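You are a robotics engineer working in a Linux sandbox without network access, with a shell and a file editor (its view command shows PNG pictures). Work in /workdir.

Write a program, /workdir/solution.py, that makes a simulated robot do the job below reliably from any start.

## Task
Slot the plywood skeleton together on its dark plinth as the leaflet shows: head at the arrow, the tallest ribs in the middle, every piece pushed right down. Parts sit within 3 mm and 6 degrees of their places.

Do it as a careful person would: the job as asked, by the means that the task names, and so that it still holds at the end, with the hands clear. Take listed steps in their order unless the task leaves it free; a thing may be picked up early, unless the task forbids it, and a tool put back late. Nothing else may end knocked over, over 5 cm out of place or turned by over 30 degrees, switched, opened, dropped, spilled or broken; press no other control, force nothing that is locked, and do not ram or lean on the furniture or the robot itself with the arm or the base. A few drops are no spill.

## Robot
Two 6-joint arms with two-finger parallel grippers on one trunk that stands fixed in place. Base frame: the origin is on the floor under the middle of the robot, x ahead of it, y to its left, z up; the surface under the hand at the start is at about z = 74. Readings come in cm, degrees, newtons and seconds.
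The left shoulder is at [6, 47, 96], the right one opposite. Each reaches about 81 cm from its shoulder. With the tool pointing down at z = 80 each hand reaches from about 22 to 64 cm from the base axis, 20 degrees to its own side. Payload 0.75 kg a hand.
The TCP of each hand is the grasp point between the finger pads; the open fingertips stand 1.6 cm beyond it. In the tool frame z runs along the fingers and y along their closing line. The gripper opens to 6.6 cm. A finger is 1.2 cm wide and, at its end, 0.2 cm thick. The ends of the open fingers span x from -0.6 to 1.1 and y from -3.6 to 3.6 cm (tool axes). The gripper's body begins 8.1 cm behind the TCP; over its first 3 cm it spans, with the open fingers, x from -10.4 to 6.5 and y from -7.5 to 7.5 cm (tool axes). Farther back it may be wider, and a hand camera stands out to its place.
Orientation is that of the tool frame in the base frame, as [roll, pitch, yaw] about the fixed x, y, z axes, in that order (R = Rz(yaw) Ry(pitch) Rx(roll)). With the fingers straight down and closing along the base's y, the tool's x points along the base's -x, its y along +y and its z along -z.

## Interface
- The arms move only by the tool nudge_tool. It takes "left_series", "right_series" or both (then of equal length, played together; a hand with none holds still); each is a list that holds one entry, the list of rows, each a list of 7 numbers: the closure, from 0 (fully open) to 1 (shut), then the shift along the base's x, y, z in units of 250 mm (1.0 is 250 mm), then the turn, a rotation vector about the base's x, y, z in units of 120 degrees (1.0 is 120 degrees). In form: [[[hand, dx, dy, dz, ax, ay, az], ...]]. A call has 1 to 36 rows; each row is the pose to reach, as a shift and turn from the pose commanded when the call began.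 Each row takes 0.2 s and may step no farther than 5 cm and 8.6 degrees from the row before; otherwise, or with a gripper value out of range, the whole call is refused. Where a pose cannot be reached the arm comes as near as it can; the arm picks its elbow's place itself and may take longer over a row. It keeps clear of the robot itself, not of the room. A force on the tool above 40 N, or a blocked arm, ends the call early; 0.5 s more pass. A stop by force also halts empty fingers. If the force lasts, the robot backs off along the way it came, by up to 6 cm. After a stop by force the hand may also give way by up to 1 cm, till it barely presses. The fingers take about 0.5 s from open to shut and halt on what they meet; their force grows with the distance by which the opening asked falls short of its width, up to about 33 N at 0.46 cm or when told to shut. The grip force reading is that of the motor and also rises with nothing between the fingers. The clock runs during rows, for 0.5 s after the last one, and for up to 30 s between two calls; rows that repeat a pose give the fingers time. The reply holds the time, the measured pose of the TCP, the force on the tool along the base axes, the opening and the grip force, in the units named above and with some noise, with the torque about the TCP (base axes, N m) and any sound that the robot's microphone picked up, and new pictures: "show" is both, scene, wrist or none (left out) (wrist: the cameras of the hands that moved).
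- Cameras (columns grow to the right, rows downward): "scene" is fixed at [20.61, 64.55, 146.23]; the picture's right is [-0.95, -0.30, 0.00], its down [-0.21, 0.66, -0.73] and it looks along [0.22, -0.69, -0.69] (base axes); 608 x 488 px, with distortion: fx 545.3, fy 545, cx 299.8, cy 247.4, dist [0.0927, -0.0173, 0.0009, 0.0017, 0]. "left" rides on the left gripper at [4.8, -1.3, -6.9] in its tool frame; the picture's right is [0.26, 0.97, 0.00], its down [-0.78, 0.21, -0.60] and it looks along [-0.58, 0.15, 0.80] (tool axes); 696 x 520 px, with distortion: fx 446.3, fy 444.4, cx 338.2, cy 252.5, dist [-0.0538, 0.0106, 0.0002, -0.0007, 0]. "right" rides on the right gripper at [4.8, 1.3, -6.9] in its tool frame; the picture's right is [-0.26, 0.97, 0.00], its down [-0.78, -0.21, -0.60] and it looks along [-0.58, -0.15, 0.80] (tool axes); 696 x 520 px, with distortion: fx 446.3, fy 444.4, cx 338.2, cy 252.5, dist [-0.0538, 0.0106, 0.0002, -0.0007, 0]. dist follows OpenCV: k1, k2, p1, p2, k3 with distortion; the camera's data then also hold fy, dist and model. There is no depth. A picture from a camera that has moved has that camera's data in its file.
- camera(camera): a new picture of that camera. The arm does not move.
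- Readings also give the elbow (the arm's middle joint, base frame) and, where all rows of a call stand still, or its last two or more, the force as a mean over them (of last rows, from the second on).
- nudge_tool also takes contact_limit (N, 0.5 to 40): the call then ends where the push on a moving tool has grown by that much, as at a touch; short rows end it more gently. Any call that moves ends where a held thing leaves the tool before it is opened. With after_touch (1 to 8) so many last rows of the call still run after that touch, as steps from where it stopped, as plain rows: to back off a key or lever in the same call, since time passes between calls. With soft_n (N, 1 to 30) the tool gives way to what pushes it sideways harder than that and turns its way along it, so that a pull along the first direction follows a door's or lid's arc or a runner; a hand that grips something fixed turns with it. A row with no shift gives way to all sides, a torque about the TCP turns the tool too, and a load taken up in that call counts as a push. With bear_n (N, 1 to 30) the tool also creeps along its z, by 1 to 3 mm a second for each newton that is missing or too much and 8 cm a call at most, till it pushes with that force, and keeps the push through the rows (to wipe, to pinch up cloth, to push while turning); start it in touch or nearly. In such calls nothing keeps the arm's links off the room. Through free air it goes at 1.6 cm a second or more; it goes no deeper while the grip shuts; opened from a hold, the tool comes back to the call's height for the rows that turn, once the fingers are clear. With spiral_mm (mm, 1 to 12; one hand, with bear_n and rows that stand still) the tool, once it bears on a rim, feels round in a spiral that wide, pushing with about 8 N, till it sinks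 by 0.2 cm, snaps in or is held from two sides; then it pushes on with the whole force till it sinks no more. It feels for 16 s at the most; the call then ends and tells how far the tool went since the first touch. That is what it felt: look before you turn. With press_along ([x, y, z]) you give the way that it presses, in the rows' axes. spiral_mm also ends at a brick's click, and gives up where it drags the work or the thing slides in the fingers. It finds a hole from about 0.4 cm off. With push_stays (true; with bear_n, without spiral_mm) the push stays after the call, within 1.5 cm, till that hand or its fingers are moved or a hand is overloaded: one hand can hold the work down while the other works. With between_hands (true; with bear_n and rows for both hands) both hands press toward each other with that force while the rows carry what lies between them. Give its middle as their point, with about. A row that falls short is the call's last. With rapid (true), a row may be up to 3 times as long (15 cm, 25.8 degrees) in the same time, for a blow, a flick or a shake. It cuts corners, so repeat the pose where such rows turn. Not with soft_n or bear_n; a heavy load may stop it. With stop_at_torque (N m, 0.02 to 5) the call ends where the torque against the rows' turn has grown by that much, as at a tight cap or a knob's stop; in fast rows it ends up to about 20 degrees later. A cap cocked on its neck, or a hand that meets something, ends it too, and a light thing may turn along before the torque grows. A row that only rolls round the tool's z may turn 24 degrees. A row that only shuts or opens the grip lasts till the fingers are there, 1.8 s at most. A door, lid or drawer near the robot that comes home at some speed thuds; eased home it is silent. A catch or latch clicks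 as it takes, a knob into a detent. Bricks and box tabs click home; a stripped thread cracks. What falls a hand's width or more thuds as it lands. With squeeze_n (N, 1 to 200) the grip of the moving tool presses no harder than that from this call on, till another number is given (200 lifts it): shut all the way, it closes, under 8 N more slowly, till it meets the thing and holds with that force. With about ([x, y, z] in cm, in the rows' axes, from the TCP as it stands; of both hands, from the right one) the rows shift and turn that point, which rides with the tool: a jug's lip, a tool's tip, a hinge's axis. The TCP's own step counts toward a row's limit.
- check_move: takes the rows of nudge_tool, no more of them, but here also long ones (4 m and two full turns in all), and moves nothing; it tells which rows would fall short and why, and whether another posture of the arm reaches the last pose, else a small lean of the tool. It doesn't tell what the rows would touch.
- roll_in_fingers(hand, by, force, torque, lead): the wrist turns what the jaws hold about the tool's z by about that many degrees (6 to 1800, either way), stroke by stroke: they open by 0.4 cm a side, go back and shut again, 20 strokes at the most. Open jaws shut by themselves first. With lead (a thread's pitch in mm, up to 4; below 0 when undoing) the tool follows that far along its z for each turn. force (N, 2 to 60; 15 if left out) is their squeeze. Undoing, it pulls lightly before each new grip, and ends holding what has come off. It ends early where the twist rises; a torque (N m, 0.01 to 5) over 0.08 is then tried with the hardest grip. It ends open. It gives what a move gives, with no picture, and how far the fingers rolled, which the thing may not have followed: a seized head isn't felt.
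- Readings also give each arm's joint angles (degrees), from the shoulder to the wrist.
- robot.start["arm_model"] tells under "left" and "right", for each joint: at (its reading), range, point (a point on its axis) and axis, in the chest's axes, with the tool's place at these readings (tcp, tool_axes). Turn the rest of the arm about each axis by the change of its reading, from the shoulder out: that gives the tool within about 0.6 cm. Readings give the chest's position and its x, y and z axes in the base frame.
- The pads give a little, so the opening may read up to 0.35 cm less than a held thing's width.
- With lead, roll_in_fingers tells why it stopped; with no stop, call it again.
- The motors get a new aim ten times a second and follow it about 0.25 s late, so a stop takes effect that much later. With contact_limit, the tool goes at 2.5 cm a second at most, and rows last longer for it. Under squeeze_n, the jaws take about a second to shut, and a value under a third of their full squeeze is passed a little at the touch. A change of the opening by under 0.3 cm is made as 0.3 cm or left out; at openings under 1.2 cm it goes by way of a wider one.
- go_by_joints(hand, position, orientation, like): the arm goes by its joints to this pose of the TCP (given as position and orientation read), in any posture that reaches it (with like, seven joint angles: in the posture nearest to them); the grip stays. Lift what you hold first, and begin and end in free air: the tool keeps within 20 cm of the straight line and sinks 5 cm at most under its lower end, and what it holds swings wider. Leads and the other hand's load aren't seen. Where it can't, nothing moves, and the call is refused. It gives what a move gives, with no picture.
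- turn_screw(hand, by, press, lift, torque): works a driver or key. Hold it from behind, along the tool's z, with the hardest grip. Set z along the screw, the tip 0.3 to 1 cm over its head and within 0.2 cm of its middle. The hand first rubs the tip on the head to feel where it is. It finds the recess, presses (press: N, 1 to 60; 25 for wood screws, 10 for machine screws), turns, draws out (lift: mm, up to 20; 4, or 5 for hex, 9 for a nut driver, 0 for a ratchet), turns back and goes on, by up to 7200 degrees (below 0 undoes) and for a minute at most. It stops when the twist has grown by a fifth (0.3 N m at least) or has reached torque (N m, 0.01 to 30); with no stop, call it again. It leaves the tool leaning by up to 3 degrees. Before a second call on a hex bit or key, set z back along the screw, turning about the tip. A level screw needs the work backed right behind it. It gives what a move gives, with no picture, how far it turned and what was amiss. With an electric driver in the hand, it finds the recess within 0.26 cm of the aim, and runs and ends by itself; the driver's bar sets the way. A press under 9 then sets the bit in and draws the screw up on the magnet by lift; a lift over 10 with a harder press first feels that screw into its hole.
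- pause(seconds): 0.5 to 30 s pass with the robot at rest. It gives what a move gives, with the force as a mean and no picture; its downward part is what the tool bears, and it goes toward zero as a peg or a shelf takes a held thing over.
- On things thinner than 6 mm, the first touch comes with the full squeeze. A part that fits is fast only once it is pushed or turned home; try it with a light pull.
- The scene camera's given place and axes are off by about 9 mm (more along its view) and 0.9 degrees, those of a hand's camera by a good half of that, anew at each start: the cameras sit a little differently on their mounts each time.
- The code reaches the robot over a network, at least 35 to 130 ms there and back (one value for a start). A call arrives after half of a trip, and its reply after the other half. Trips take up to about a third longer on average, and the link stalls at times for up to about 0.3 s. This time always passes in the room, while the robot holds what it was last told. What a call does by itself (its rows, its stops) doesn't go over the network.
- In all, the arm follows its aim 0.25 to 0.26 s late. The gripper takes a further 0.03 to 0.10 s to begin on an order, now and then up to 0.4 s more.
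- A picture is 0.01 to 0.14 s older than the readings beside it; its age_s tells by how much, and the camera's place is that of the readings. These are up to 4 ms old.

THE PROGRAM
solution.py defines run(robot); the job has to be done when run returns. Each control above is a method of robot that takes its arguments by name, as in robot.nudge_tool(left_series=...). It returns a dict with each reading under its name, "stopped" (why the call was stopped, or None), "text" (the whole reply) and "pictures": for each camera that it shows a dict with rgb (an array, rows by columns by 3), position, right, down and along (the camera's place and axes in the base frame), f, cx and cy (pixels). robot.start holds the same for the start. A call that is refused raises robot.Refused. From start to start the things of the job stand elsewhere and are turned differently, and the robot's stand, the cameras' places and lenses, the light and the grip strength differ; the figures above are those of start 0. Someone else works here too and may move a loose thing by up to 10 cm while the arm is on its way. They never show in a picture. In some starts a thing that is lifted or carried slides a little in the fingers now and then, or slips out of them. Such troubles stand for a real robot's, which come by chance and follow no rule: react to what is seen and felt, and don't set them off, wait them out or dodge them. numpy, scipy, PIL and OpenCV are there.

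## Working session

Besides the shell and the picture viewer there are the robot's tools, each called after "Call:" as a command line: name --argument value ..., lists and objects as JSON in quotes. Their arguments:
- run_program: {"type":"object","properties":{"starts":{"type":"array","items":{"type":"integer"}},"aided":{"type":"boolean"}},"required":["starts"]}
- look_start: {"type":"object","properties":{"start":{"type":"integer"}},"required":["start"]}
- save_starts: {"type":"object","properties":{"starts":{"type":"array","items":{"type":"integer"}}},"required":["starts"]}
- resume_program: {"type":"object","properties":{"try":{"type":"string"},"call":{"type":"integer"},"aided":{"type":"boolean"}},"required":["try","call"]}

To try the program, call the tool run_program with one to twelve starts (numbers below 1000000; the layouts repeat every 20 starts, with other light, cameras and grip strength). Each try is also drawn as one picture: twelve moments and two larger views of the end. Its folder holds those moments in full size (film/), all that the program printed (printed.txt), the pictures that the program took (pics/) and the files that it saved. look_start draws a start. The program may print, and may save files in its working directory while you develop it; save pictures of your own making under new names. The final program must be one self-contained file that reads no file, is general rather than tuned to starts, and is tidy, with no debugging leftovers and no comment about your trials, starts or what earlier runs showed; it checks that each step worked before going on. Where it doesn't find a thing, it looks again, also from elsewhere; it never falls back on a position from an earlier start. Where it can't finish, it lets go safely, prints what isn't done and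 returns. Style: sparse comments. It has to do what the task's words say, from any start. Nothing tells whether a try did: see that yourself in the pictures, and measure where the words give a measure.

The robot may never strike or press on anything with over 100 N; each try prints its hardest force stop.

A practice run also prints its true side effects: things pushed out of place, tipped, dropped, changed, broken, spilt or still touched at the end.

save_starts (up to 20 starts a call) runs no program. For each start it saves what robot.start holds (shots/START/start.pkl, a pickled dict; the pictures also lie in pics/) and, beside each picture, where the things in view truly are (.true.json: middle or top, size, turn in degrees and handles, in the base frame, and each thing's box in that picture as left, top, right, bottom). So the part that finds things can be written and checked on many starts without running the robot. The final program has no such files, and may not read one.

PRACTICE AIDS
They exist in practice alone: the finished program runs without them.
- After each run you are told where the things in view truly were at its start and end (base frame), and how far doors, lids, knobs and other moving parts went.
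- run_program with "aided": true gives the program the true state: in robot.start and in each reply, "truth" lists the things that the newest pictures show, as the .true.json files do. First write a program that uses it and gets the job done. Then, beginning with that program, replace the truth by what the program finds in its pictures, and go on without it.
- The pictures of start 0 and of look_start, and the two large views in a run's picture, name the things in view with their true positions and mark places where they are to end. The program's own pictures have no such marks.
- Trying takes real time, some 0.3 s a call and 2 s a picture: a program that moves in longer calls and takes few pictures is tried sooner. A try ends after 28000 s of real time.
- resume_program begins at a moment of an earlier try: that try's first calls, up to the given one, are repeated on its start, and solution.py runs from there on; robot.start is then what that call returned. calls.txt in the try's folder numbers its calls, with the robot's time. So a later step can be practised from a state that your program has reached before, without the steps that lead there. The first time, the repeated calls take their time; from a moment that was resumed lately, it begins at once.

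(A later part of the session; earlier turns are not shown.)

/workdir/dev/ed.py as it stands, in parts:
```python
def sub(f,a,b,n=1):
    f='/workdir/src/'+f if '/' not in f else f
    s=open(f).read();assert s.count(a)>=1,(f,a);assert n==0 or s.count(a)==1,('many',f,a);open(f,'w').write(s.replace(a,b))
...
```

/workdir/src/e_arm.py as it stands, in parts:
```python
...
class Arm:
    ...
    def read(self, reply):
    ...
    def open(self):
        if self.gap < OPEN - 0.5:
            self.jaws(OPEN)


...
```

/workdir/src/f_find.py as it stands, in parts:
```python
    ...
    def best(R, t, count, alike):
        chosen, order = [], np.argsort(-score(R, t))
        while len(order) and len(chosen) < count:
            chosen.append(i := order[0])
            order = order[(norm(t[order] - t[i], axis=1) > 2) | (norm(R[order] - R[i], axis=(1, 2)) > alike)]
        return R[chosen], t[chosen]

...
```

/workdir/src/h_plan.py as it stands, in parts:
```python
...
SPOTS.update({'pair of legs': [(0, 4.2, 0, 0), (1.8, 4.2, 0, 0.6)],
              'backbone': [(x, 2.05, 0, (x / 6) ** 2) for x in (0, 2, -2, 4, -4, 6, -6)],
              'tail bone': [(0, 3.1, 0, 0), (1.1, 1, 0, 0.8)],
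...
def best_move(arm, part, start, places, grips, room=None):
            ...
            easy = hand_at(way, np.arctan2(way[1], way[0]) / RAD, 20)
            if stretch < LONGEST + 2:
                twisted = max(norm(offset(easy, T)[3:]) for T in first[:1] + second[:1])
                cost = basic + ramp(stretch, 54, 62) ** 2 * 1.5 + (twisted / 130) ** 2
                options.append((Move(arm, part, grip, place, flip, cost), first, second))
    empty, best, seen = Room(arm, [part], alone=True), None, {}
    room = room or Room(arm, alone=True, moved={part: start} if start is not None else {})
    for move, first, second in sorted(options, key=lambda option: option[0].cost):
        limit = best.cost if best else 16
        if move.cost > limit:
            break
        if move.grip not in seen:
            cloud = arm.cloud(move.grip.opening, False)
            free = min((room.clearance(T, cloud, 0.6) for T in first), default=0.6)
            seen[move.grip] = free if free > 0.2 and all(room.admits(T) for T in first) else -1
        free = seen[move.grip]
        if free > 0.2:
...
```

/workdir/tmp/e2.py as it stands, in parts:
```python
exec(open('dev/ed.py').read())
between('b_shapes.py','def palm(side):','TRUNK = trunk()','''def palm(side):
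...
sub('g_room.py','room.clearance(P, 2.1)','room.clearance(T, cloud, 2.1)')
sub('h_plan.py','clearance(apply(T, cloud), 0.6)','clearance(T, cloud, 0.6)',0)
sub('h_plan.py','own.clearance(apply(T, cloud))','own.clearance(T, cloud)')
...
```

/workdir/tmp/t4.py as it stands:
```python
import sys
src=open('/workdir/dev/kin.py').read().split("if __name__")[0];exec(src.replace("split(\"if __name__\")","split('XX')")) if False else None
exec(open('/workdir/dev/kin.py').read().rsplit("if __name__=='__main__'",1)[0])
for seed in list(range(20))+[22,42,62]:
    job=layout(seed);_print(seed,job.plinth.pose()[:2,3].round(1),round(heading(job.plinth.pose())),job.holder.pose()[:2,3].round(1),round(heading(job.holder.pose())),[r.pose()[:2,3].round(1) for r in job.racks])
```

```bash
cd /workdir && python - <<'E'
exec(open('dev/ed.py').read())
sub('h_plan.py','limit = best.cost if best else 16','limit = best.cost if best else 20')
E
dev/mk.sh; python tmp/t5.py 62 102 | cut -c1-200; sed -i 's/list(range(20))+\[22,42,62\]/[62,82,102,122,142]/' tmp/t4.py; python tmp/t4.py
```

```text
62 257 Counter({(False, np.False_, True, np.True_): 121, (False, np.True_, True, True): 78, (False, np.False_, False, True): 24, (True, np.False_, True, True): 16, (False, np.True_, False, True): 14, 
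13.8 r 4.0 35 1 25 57.9 True 0.12 True 0.6 [25.0, 66.0, 41.0, 36.0, 39.0, -89.0]
14.0 r 4.0 40 1 25 57.6 True 0.12 True 0.6 [24.0, 66.0, 42.0, 46.0, 38.0, -96.0]
14.0 r 6.0 20 1 25 58.7 True 0.15 True 0.6 [27.0, 66.0, 36.0, 13.0, 44.0, -75.0]
14.1 r 6.0 25 1 25 58.2 True 0.14 True 0.6 [26.0, 65.0, 39.0, 21.0, 42.0, -80.0]
14.2 r 6.0 30 1 25 57.7 True 0.12 True 0.6 [24.0, 64.0, 42.0, 30.0, 40.0, -87.0]
14.3 r 4.0 -30 -1 -25 58.1 True 0.14 True 0.6 [26.0, 66.0, 39.0, 28.0, 40.0, 96.0]
14.4 r 6.0 35 1 25 57.4 True 0.12 True 0.6 [23.0, 64.0, 44.0, 39.0, 39.0, -93.0]
14.5 r 4.0 -35 -1 -25 57.8 True 0.14 True 0.6 [24.0, 66.0, 42.0, 38.0, 39.0, 89.0]
[]
102 180 Counter({(False, np.False_, True, True): 117, (False, np.True_, True, True): 39, (False, np.False_, False, np.True_): 16, (False, np.False_, True, np.False_): 4, (True, np.False_, True, np.Tru
14.5 r 6.0 40 1 25 57.8 True 0.12 True 0.6 [26.0, 66.0, 46.0, 41.0, 35.0, -82.0]
14.8 r 6.0 45 1 25 57.4 True 0.13 True 0.53 [25.0, 66.0, 48.0, 52.0, 34.0, -91.0]
15.2 r 6.0 -40 -1 -25 57.6 True 0.14 True 0.44 [25.0, 66.0, 47.0, 43.0, 34.0, 96.0]
[]
62 [53.1 -3.7] -87 [64.5 -5.8] -80 [array([38.1,  6.3]), array([ 38. , -22.9])]
82 [51.1 -1.9] -93 [62.5 -6.3] -86 [array([36.1,  8.1]), array([ 37.5, -22.1])]
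102 [54.5 -2.8] -88 [65.2 -2.2] -86 [array([38.8,  6.8]), array([ 40.2, -21.9])]
122 [53.  -7.5] -86 [64.5 -7.9] -86 [array([39. ,  6.3]), array([ 40. , -24.3])]
142 [50.8 -4.2] -87 [ 62.4 -11. ] -85 [array([35.1,  3.5]), array([ 37.5, -26.7])]
```

```bash
cd /workdir && python - <<'E'
exec(open('dev/ed.py').read())
sub('h_plan.py',"""[(x, 2.05, 0, (x / 6) ** 2) for x in (0, 2, -2, 4, -4, 6, -6)],""","""[(x, z, 0, (x / 6) ** 2 + cost) for x in range(-6, 7, 2) for z, cost in ((2.05, 0), (2.45, 3))],""")
E
dev/mk.sh; python tmp/t5.py 2 22 62 102 | grep "^\["; (OMP_NUM_THREADS=1 python dev/kin.py 102 2 & OMP_NUM_THREADS=1 python dev/kin.py 62 11; wait) | cut -c1-200
```

```text
['Rf(4.0,2.0)t30l15=6.6']
['Rf(6.0,2.0)t25l20=10.7']
['Rf(4.0,2.5)t30l25=17.4']
['Rf(6.0,2.5)t40l25=18.2']
102 30s ok picks 20 low 0.57 tallest rib Re(0.0,8.9)t40=1.4 
62 33s ok picks 20 low 0.64 pair of legs Lf(0.0,4.2)t30=1.0 
2 31s ok picks 19 low 0.43 tallest rib Re(0.0,8.9)t30=0.9 
11 38s ok picks 19 low 0.57 short rib Re(0.0,6.4)t10=0.3 
```

```bash
cd /workdir; ls; ls src dev; wc -l src/*.py
```

```text
__pycache__
dev
pics
runs
shots
solution.py
src
start0
tmp
dev:
arm1.py
base.py
blocks.py
cal14.py
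cs.py
dump.py
e1.py
e2.py
e3.py
e4.py
e5.py
e6.py
e7.py
ed.py
final.py
fingerfit.py
fric0.py
glides.py
gripstats.py
kin.py
kin2.py
kinfit0.py
kk.sh
lib.py
mk.sh
models0.py
off.py
offsurvey.py
raw.py
rec.py
redump.py
shapefit.py
sheet.py
slides.py
state.py
strays.py
synth.py
tr.sh
trace.py
vis0.py
x_drop.py
x_stop.py

src:
a_geo.py
b_shapes.py
c_view.py
d_world.py
e_arm.py
f_find.py
g_room.py
h_plan.py
i_job.py
j_job.py
    96 src/a_geo.py
   194 src/b_shapes.py
   170 src/c_view.py
   197 src/d_world.py
   236 src/e_arm.py
   337 src/f_find.py
   228 src/g_room.py
   232 src/h_plan.py
   259 src/i_job.py
   211 src/j_job.py
  2160 total
```

```bash
cd /workdir; cat src/a_geo.py src/b_shapes.py src/c_view.py
```

```text
"""Slots the plywood skeleton together on its plinth.

One Kalman filter holds the arms' calibration and the pose of every thing; it is fed by
fitting the things' edges to the hand cameras' pictures. Lengths are in cm, angles in degrees.
"""
import itertools

import cv2
import numpy as np
from scipy.ndimage import label, map_coordinates
from scipy.optimize import linear_sum_assignment
from scipy.spatial import ConvexHull, cKDTree
from scipy.spatial.transform import Rotation

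RAD = np.pi / 180
norm = np.linalg.norm


class Trouble(Exception):
    """A step did not work."""


# ---------------------------------------------------------------- poses

def rot(v):
    return cv2.Rodrigues(np.array(v, float) * RAD)[0]


def rotvec(R):
    return Rotation.from_matrix(R).as_rotvec() / RAD


def pose(p=(0, 0, 0), R=None):
    T = np.eye(4)
    T[:3, 3] = p
    if R is not None:
        T[:3, :3] = R
    return T


def shift(x=0.0, y=0.0, z=0.0):
    return pose((x, y, z))


def turn(x=0.0, y=0.0, z=0.0):
    return pose(R=rot((x, y, z)))


def inv(T):
    return pose(-T[:3, :3].T @ T[:3, 3], T[:3, :3].T)


def about(point, T):
    return pose(point) @ T @ inv(pose(point))


def raised(T, height):
    return shift(z=height) @ T


def apply(T, points):
    return np.asarray(points) @ T[:3, :3].T + T[:3, 3]


def twist(d):
    return pose(d[:3], rot(d[3:]))


def untwist(T):
    return np.r_[T[:3, 3], rotvec(T[:3, :3])]


def offset(A, B):
    """Shift and turn from A to B along the base's axes."""
    return np.r_[B[:3, 3] - A[:3, 3], rotvec(B[:3, :3] @ A[:3, :3].T)]


def moved(T, d):
    return pose(T[:3, 3] + d[:3], rot(d[3:]) @ T[:3, :3])


def adjoint(T):
    R, A = T[:3, :3], np.zeros((6, 6))
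    A[:3, :3] = A[3:, 3:] = R
    A[:3, 3:] = np.cross(T[:3, 3], R.T).T * RAD
    return A


def heading(T):
    return np.arctan2(T[1, 0], T[0, 0]) / RAD


def ramp(x, zero, one):
    return np.clip((x - zero) / (one - zero), 0, 1)


# ---------------------------------------------------------------- shapes

PLY, GROOVE = 0.6, 0.73
FLAT, UPRIGHT, ACROSS = (0, 1, 2), (0, 2, 1), (1, 2, 0)


class Shape:
    """Faces to draw, edges to fit, slabs to keep clear of and points to test."""

    def __init__(self, colour):
        self.colour = colour
        self.faces, self.slabs = [], []
        self.edges, self.points = np.zeros((0, 4, 3)), np.zeros((0, 3))

    def edge(self, a, b, n1, n2):
        self.edges = np.r_[self.edges, [[a, b, n1, n2]]]
        return self

    def prism(self, outline, low, high, axes):
        outline, M = np.array(outline, float), np.eye(3)[list(axes)]
        A, B = (np.c_[outline, np.full(len(outline), h)] @ M for h in (low, high))
        d = np.roll(outline, -1, 0) - outline
        N = np.c_[d[:, 1], -d[:, 0], 0 * d[:, 0]] @ M / norm(d, axis=1)[:, None]
        N *= np.sign(cv2.contourArea(outline.astype(np.float32), True))
        self.faces += [(A, -M[2]), (B, M[2])]
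        self.slabs.append((outline, low, high, M))
        for i, j in zip(range(len(A)), np.roll(range(len(A)), -1)):
            self.faces.append((np.array([A[i], A[j], B[j], B[i]]), N[i]))
            self.edge(A[i], A[j], N[i], -M[2]).edge(B[i], B[j], N[i], M[2])
            if N[i] @ N[i - 1] < 0.9:
                self.edge(A[i], B[i], N[i], N[i - 1])
            line = np.linspace(A[i] + B[i], A[j] + B[j], int(norm(d[i]) / 0.9) + 1, endpoint=False)
            self.points = np.r_[self.points, line / 2]
        return self

    def mark(self, outline, height, axes, side=1):
        M = np.eye(3)[list(axes)]
        A = np.c_[np.array(outline, float), np.full(len(outline), height)] @ M
        self.faces.append((A + side * 0.004 * M[2], side * M[2]))
        for a, b in zip(A, np.roll(A, -1, 0)):
            self.edge(a, b, side * M[2], side * M[2])
        return self

    def hull(self, corners, spacing):
        corners = np.array(corners, float)
        hull = ConvexHull(corners)
        rims, insides = [corners], []
        for simplex, plane in zip(hull.simplices, hull.equations):
            a, b, c = corners[simplex]
            self.faces.append((corners[simplex], plane[:3]))
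            rims += [np.linspace(p, q, 25) for p, q in ((a, b), (b, c), (c, a))]
            insides += [np.linspace(p, c, 25) for p in np.linspace(a, b, 25)]
        points = np.vstack(rims + insides)
        self.points = np.r_[self.points, points[np.unique(np.round(points / spacing), axis=0, return_index=True)[1]]]
        return self

    def distance(self, points, within):
        """Least signed distance of the points, counted up to `within`."""
        least = within
        for outline, low, high, M in self.slabs:
            P = points @ M.T
            P = P[((P > np.r_[outline.min(0), low] - within) & (P < np.r_[outline.max(0), high] + within)).all(1)]
            if len(P):
                d, r = np.roll(outline, -1, 0) - outline, P[:, None, :2] - outline
                t = np.clip((r * d).sum(2) / (d * d).sum(1), 0, 1)
                flat = norm(r - t[..., None] * d, axis=2).min(1)
                left = (d[:, 0] * r[..., 1] - d[:, 1] * r[..., 0]) * d[:, 1] > 0
                crossed = ((r[..., 1] >= 0) != (r[..., 1] >= d[:, 1])) & left
                flat[crossed.sum(1) % 2 == 1] *= -1
                deep = np.maximum(low - P[:, 2], P[:, 2] - high)
                least = min(least, np.where((flat > 0) & (deep > 0), np.hypot(flat, deep), np.maximum(flat, deep)).min())
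        return least


def rectangle(x, y, width, depth):
    return [(x + a * width / 2, y + b * depth / 2) for a, b in ((-1, -1), (1, -1), (1, 1), (-1, 1))]


def box(x, y, z):
    return list(itertools.product(x, y, z))


def plate(outline):
    shape = Shape('wood').prism(outline, -PLY / 2, PLY / 2, UPRIGHT)
    shape.outline = np.array(outline, float)
    shape.height = shape.outline[:, 1].max()
    return shape


def mirrored(half):
    return plate(half + [(-x, z) for x, z in reversed(half)])


def notch(x, floor, first, second, way):
    rise = 0.22 * np.sign(first - floor)
    return [(x - way * 0.49, first), (x - way * 0.315, first - rise), (x - way * 0.315, floor),
            (x + way * 0.315, floor), (x + way * 0.315, second - rise), (x + way * 0.49, second)]


def rib(height):
    return mirrored([(0.315, 3.6), (0.315, 2.2), (0.6, 1.8), (1.3, 2.2), (1.8, 1.6), (1.9, 0), (2.4, 0), (2.8, 1.8),
                     (2.6, 3.6), (1.6, 5), (0.75, 5.6), (0.65, height - 0.4), (0.35, height)])


def backbone():
    outline = [(-15.2, 4.6), (-15.4, 3.2), (-12.6, 2.2), (-10.6, 0)] + notch(-9, 1, 0, 0, 1) + notch(9, 1, 0, 0, 1)
    outline += [(10.4, 0), (17.6, -0.9), (17.8, -0.3)]
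    outline += notch(14, 0.7, 1.55, 1.97, -1) + notch(11.6, 1.7, 2.52, 3.02, -1) + [(9.8, 3.6)]
    for x in range(7, -8, -2):
        outline += notch(x, 2.6, 3.6, 3.6, -1)
    return plate(outline + [(-10.4, 3.6), (-12, 4.6)] + notch(-13.4, 3.6, 4.6, 4.6, -1))


def skull():
    shape = plate([(-3.7, 0), (-0.55, 0), (-0.315, 0.3), (-0.315, 1.4), (0.315, 1.4), (0.315, 0.3), (0.55, 0), (1.4, 0),
                   (2.1, 1.2), (1.8, 2.8), (0.4, 3.6), (-1.5, 3.5), (-3.4, 2.8), (-4.4, 2.1), (-4.4, 1.4), (-3.8, 1),
                   (-3.5, 1.5), (-3.1, 1.1), (-2.8, 1.5), (-1.8, 1.1), (-3.8, 0.5)])
    eye = [(-0.8 + 0.4 * np.cos(a), 2.5 + 0.4 * np.sin(a)) for a in np.arange(10) * np.pi / 5]
    return shape.mark(eye, PLY / 2, UPRIGHT).mark(eye, -PLY / 2, UPRIGHT, -1)


def plinth():
    shape = Shape('brown').prism(rectangle(0, 0, 22.4, 10.8), 0, 1.4, FLAT)
    shape.edges = shape.edges[shape.edges[:, :2, 2].min(1) > 1]  # a dark band makes the lower edges unreliable
    for x, y in itertools.product((-9, 9), (-3.4, 3.4)):
        shape.mark(rectangle(x, y, 0.64, 1.42), 1.4, FLAT)
    return shape.mark(ARROW, 1.4, FLAT)


def grooved(length, width, top, floor, grooves):
    outline = [(-width / 2, top), (-width / 2, 0), (width / 2, 0), (width / 2, top)]
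    for y in grooves[::-1]:
        outline += [(y + GROOVE / 2, top), (y + GROOVE / 2, floor), (y - GROOVE / 2, floor), (y - GROOVE / 2, top)]
    shape = Shape('grey').prism(outline, -length / 2, length / 2, ACROSS)
    shape.length, shape.width, shape.top, shape.floor, shape.grooves = length, width, top, floor, grooves
    return shape


def rack(count):
    return grooved(9.6, count * 3.6 - 0.4, 1.35, 0.5, (np.arange(count) - (count - 1) / 2) * 3.6)


def holder():
    return grooved(14, 4, 2.3, 1.2, [0])


def leaflet():
    return Shape('white').prism([(0, 0), (20, 0), (17, 29.5)], -21, 21, UPRIGHT)


def trunk():
    shape = Shape('black').prism(rectangle(0, 0, 36, 120), 60, 85.3, FLAT)
    return shape.prism(rectangle(6, 47, 17, 19), 85, 100, FLAT).prism(rectangle(6, -47, 17, 19), 85, 100, FLAT)


def finger(side):
    """In the hand's frame: its origin lies between the fingertips and its z runs along the fingers."""
    def section(back, x0, x1, y0, y1):
        return box((x0, x1), (side * y0, side * y1), [-back])

    middle = section(5, -2.4, 1.55, 0.5, 2.35)
    shape = Shape('black').hull(section(0, -0.47, 0.5, 0, 0.2) + middle, 0.6)
    shape.hull(middle + section(6.5, -3.3, 2.3, 0.6, 2.9) + section(9.6, -3.4, 2, 0.7, 2.9), 0.9)
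    shape.rim = np.array([[(0.512, 0.203, -0.02), (1.113, 1.487, -3.02)], [(0.462, 0, 0.005), (-0.469, -0.013, -0.015)],
                          [(-0.469, -0.013, -0.015), (-1.922, 0.387, -4.02)]]) * (1, side, 1)
    return shape


def palm(side):
    shape = Shape('black')
    for low, high in PALM:
        shape.hull(box(*zip(low, high)), 1.5)
    lens = box(np.linspace(4, 6.2, 4), np.linspace(-0.2, -2.5, 4) * side, np.linspace(-10.4, -8, 3))
    shape.points = np.r_[shape.points, lens]
    return shape


PALM = np.array([[(-3.9, -7.5, -13), (2.1, 7.5, -9.4)], [(-3.2, -2.2, -23), (2, 2.2, -13)], [(-10.8, -2.6, -16), (-3, 2.6, -11)]])
TRUNK = trunk()
ARROW = [(-7.4, -4), (-5.15, -4.92), (-5.15, -3.08)]
RIBS = {'tallest rib': 12.4, 'tall rib': 10.6, 'short rib': 8.8, 'shortest rib': 7.0}
SHAPES = {name: rib(height) for name, height in RIBS.items()}
SHAPES.update({
    'pair of legs': mirrored([(1.2, 3.8), (2.4, 2.8), (2.7, 0.9), (2.7, 0.2), (2.85, 0), (3.95, 0), (4.1, 0.2),
                              (4.1, 0.9), (4.7, 0.9), (4.5, 1.5), (4, 1.9), (3.9, 3.7), (3, 5.3), (1.6, 6.1),
                              (1.4, 7.1), (0.5, 7.1), (0.315, 6.8), (0.315, 5.5)]),
    'tail bone': mirrored([(0.315, 1.5), (0.315, 0.4), (0.6, 0), (1.3, 0), (2.1, 1.3), (0.65, 2.9), (0.4, 4.1)]),
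    'neck crosspiece': mirrored([(0.315, 1.4), (0.315, 0.3), (0.55, 0), (2, 0), (2.5, 0.8), (2.5, 2.8), (1.87, 2.8),
                                 (1.715, 2.6), (1.715, 1.8), (1.085, 1.8), (1.085, 2.6), (0.93, 2.8)]),
    'skull half': skull(),
    'backbone': backbone()})
SYMMETRIC = set(SHAPES) - {'backbone', 'skull half'}


# ---------------------------------------------------------------- pictures

class View:
    """A picture without distortion, with its colour classes and edges."""

    def __init__(self, picture):
        self.focal, self.centre = np.array([picture['f'], picture['fy']]), np.array([picture['cx'], picture['cy']])
        self.size = np.array(picture['rgb'].shape[1::-1])
        K = np.r_[np.c_[np.diag(self.focal), self.centre], [[0, 0, 1]]]
        self.rays = np.linalg.inv(K)
        maps = cv2.initUndistortRectifyMap(K, np.array(picture['dist'], float), None, K, tuple(self.size), cv2.CV_32FC1)
        self.rgb = cv2.remap(picture['rgb'], *maps, cv2.INTER_CUBIC, borderMode=cv2.BORDER_REPLICATE)
        self.image = cv2.GaussianBlur(self.rgb.astype(np.float32), (0, 0), 0.7)
        soft = cv2.GaussianBlur(self.image, (0, 0), 0.8)
        r, g, b = cv2.split(np.log(soft + 2))
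        red, yellow, value = r - g, g - b, soft.max(2)
        lit, glare = ramp(value, 14, 26), ramp(value, 130, 170)
        self.colours = {
            'wood': ramp(yellow + 0.08 * glare, 0.26, 0.36) * ramp(red, -0.04, 0.06) * ramp(red, 0.48, 0.38) * lit,
            'brown': ramp(red, 0.1, 0.17) * ramp(yellow - red, 0.18, 0.08) * lit,
            'grey': ramp(abs(red), 0.17, 0.1) * ramp(abs(yellow), 0.24, 0.16) * ramp(value, 140, 110),
            'black': ramp(value, 60, 40),
            'white': ramp(abs(red), 0.2, 0.14) * ramp(value, 120, 150)}
        self.colours = {name: shade.astype(np.float16) for name, shade in self.colours.items()}
        self.levels = {}

    def pixels(self, C):
        return C[..., :2] / np.maximum(C[..., 2:], 0.3) * self.focal + self.centre

    def at(self, array, u):
        x, y = np.moveaxis(np.clip(np.round(u), 0, self.size - 1).astype(int), -1, 0)
        return array[y, x].astype(np.float32) if array.dtype == np.float16 else array[y, x]

    def inside(self, u, margin=5):
        return ((u > margin) & (u < self.size - 1 - margin)).all(-1)

    def render(self, items):
        """Draws (shape, pose in the camera) pairs into maps of nearness, face and item."""
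        self.near = np.zeros(self.size[::-1], np.float32)
        self.face = np.zeros(self.size[::-1], np.int16)
        owners = [-1]
        for item, (shape, M) in enumerate(items):
            eye = inv(M)[:3, 3]
            for corners, normal in shape.faces:
                distance = normal @ (corners[0] - eye)
                if distance < -1e-3 and self.fill(apply(M, corners), M[:3, :3] @ normal / distance, len(owners)):
                    owners.append(item)
        self.item = np.array(owners, np.int8)[self.face]

    def fill(self, C, plane, number):
        if C[:, 2].min() < 1:
            kept = []
            for a, b in zip(C, np.roll(C, -1, 0)):
                kept += [a] if a[2] >= 1 else []
                kept += [a + (b - a) * (1 - a[2]) / (b[2] - a[2])] if (a[2] >= 1) != (b[2] >= 1) else []
            if not kept:
                return False
            C = np.array(kept)
        u = self.pixels(C)
        (x0, y0), (x1, y1) = np.maximum(u.min(0), 0).astype(int), np.minimum(u.max(0) + 2, self.size).astype(int)
        if x1 <= x0 or y1 <= y0:
            return False
        mask = np.zeros((y1 - y0, x1 - x0), np.uint8)
        cv2.fillPoly(mask, [np.round((u - (x0, y0)) * 16).astype(np.int32)], 1, shift=4)
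        a = (plane @ self.rays).astype(np.float32)
        near = a[0] * np.arange(x0, x1, dtype=np.float32) + (a[1] * np.arange(y0, y1, dtype=np.float32)[:, None] + a[2])
        near = np.minimum(near, np.float32(1 / C[:, 2].min()))
        mask = (mask > 0) & (near > self.near[y0:y1, x0:x1])
        np.copyto(self.near[y0:y1, x0:x1], near, where=mask)
        np.copyto(self.face[y0:y1, x0:x1], number, where=mask)
        return True

    def samples(self, shape, M, item, step=4, real=True):
        """Points on the drawn item's visible edges, with the edges' normals in the picture, pointing off it."""
        E, eye = shape.edges, inv(M)[:3, 3]
        facing = (((eye - E[:, 0])[:, None] * E[:, 2:]).sum(2) > 0).any(1)
        ends = apply(M, E[:, :2])
        length = norm(np.diff(self.pixels(ends), axis=1)[:, 0], axis=1)
        count = np.where(facing, np.clip(length / step, 1, 90), 0).astype(int)
        e = np.repeat(np.arange(len(E)), count)
        t = (np.arange(count.sum()) - np.repeat(np.cumsum(count) - count, count) + 0.5) / count[e]
        along = E[e, 1] - E[e, 0]
        P = E[e, 0] + t[:, None] * along
        C = apply(M, P)
        u = self.pixels(C)
        tangent = self.pixels(C + 1e-3 * along @ M[:3, :3].T) - u
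        N = tangent[:, ::-1] * (-1, 1) / (norm(tangent, axis=1)[:, None] + 1e-12)
        N[self.at(self.item, u - 2 * N) != item] *= -1
        far, inner, outer, beyond = (self.at(self.face, u + k * N) for k in (-3.2, -1.6, 1.6, 3.2))
        seen = np.min([self.at(self.near, u + k * N) for k in (-1, 0, 1)], 0) * (C[:, 2] - 0.25) < 1
        seen &= self.at(self.near, u + 3.2 * N) * (C[:, 2] - 1.5) < 1
        seen &= (C[:, 2] > 2) & self.inside(u) & (length[e] * np.minimum(t, 1 - t) > 1.8)
        seen &= (inner != outer) & (far == inner) & (outer == beyond) & (self.at(self.item, u - 2 * N) == item)
        if shape.colour != 'wood' and real:
            seen &= np.max([self.at(self.colours['wood'], u + k * N) for k in (-2, 2)], 0) < 0.6
        bare = self.at(self.item, u + 2 * N) != item
        return P[seen], N[seen], bare[seen]

    def motion(self, P, M):
        """Pixels of the points, and how they move with a twist of the thing."""
        C = apply(M, P)
        G = np.zeros((len(P), 2, 3))
        G[:, 0, 0], G[:, 1, 1], G[:, :, 2] = 1, 1, -C[:, :2] / C[:, 2:]
        G = G * self.focal[:, None] / C[:, 2, None, None] @ M[:3, :3]
        return self.pixels(C), np.concatenate([G, np.cross(P[:, None], G) * RAD], 2)

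    def edges(self, u, N, reach):
        """Offset along N of the nearest clear edge, and its weight."""
        k = np.arange(-reach - 2, reach + 3)
        profile = 0
        for aside in (-1, 0, 1):
            X = ((u + aside * N[:, ::-1] * (1, -1))[:, None] + k[:, None] * N[:, None]).astype(np.float32)
            profile = profile + cv2.remap(self.image, X[..., 0], X[..., 1], cv2.INTER_LINEAR,
                                          borderMode=cv2.BORDER_REPLICATE) / 3
        slope = norm(profile[:, 2:] - profile[:, :-2], axis=2) / 2
        middle, k = slope[:, 1:-1], k[2:-2]
        peaks = np.where((middle >= slope[:, :-2]) & (middle >= slope[:, 2:]), np.minimum(middle, 8), 0)
        best = (peaks * np.exp(-(k / reach) ** 2)).argmax(1)
        a, b, c = (slope[np.arange(len(u)), best + i] for i in range(3))
        found = k[best] + np.clip(0.5 * (a - c) / np.minimum(a - 2 * b + c, -1e-6), -0.6, 0.6)
        return found, ramp(b, 1.5, 5) * (peaks.max(1) > 0)

    def level(self, scale):
        """Edge strength in eight directions, in cells of `scale` pixels."""
        if scale not in self.levels:
            if scale == 1:
                root = 8 * np.sqrt(cv2.GaussianBlur(self.image, (0, 0), 0.8) + 8)
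                gx, gy = cv2.Sobel(root, -1, 1, 0) / 8, cv2.Sobel(root, -1, 0, 1) / 8
                xx, xy, yy = ((a * b).sum(2) for a, b in ((gx, gx), (gx, gy), (gy, gy)))
                maps = []
                for a in np.arange(8) * np.pi / 8:
                    c, s = np.float32(np.cos(a)), np.float32(np.sin(a))
                    across = np.maximum(c * c * xx + 2 * c * s * xy + s * s * yy, 0)
                    strength = np.maximum(np.sqrt(across) - 1.5 * np.sqrt(np.maximum(xx + yy - across, 0)) - 0.3, 0)
                    maps.append(strength / (strength + 1.5))
            else:
                maps = [cv2.dilate(np.float32(m), np.ones((3, 3)))[::2, ::2] for m in self.level(scale // 2)]
                maps = [cv2.blur(m, (3, 3)) for m in maps]
            self.levels[scale] = np.array(maps, np.float16)
        return self.levels[scale]

    def search(self, colour, P, N, bare, M, spread):
        """The twist within the spread (a covariance) that lays the edge points best on edges of that colour."""
        random = np.random.default_rng(0)
        pick = random.permutation(len(P))[:220]
        N, bare = N[pick], bare[pick]
        u, G = self.motion(P[pick], M)
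        root = np.linalg.cholesky(spread)
        G = (G @ root).astype(np.float32)
        way = np.round(np.arctan2(N[:, 1], N[:, 0]) / np.pi * 8).astype(int) % 8
        elite, width = np.zeros((1, 6)), 1.3
        blur = np.sqrt((G ** 2).sum((1, 2)).mean())
        while blur * width > 0.7:
            scale = int(2 ** np.clip(np.round(np.log2(blur * width / 5)), 0, 3))
            z = np.r_[elite, elite[np.arange(700) % len(elite)] + width * random.standard_normal((700, 6))]
            v = u + (z @ G.reshape(-1, 6).T).reshape(len(z), -1, 2)
            x, y = np.moveaxis(np.clip(np.round(v), 0, self.size - 1).astype(int) // scale, -1, 0)
            within, without = (self.at(self.colours[colour], v + k * N) for k in (-1.5 - scale, 1.5 + scale))
            score = self.level(scale)[way, y, x] * (0.25 + 0.75 * within) + 0.3 * bare * (within - without)
            score = (score * self.inside(v, 0)).mean(1) - 0.003 * (z ** 2).sum(1)
            elite, width = z[np.argsort(-score)[:14]], width * 0.55
        return root @ elite[0]

    def plan(self, array, camera, x, y, z):
        """The array's values at the base frame's points, and where they show past the robot."""
        C = apply(inv(camera), np.stack(np.broadcast_arrays(x, y, z), -1))
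        u = self.pixels(C)
        return self.at(array, u), self.inside(u) & (C[..., 2] > 3) & self.at(self.free, u)
```

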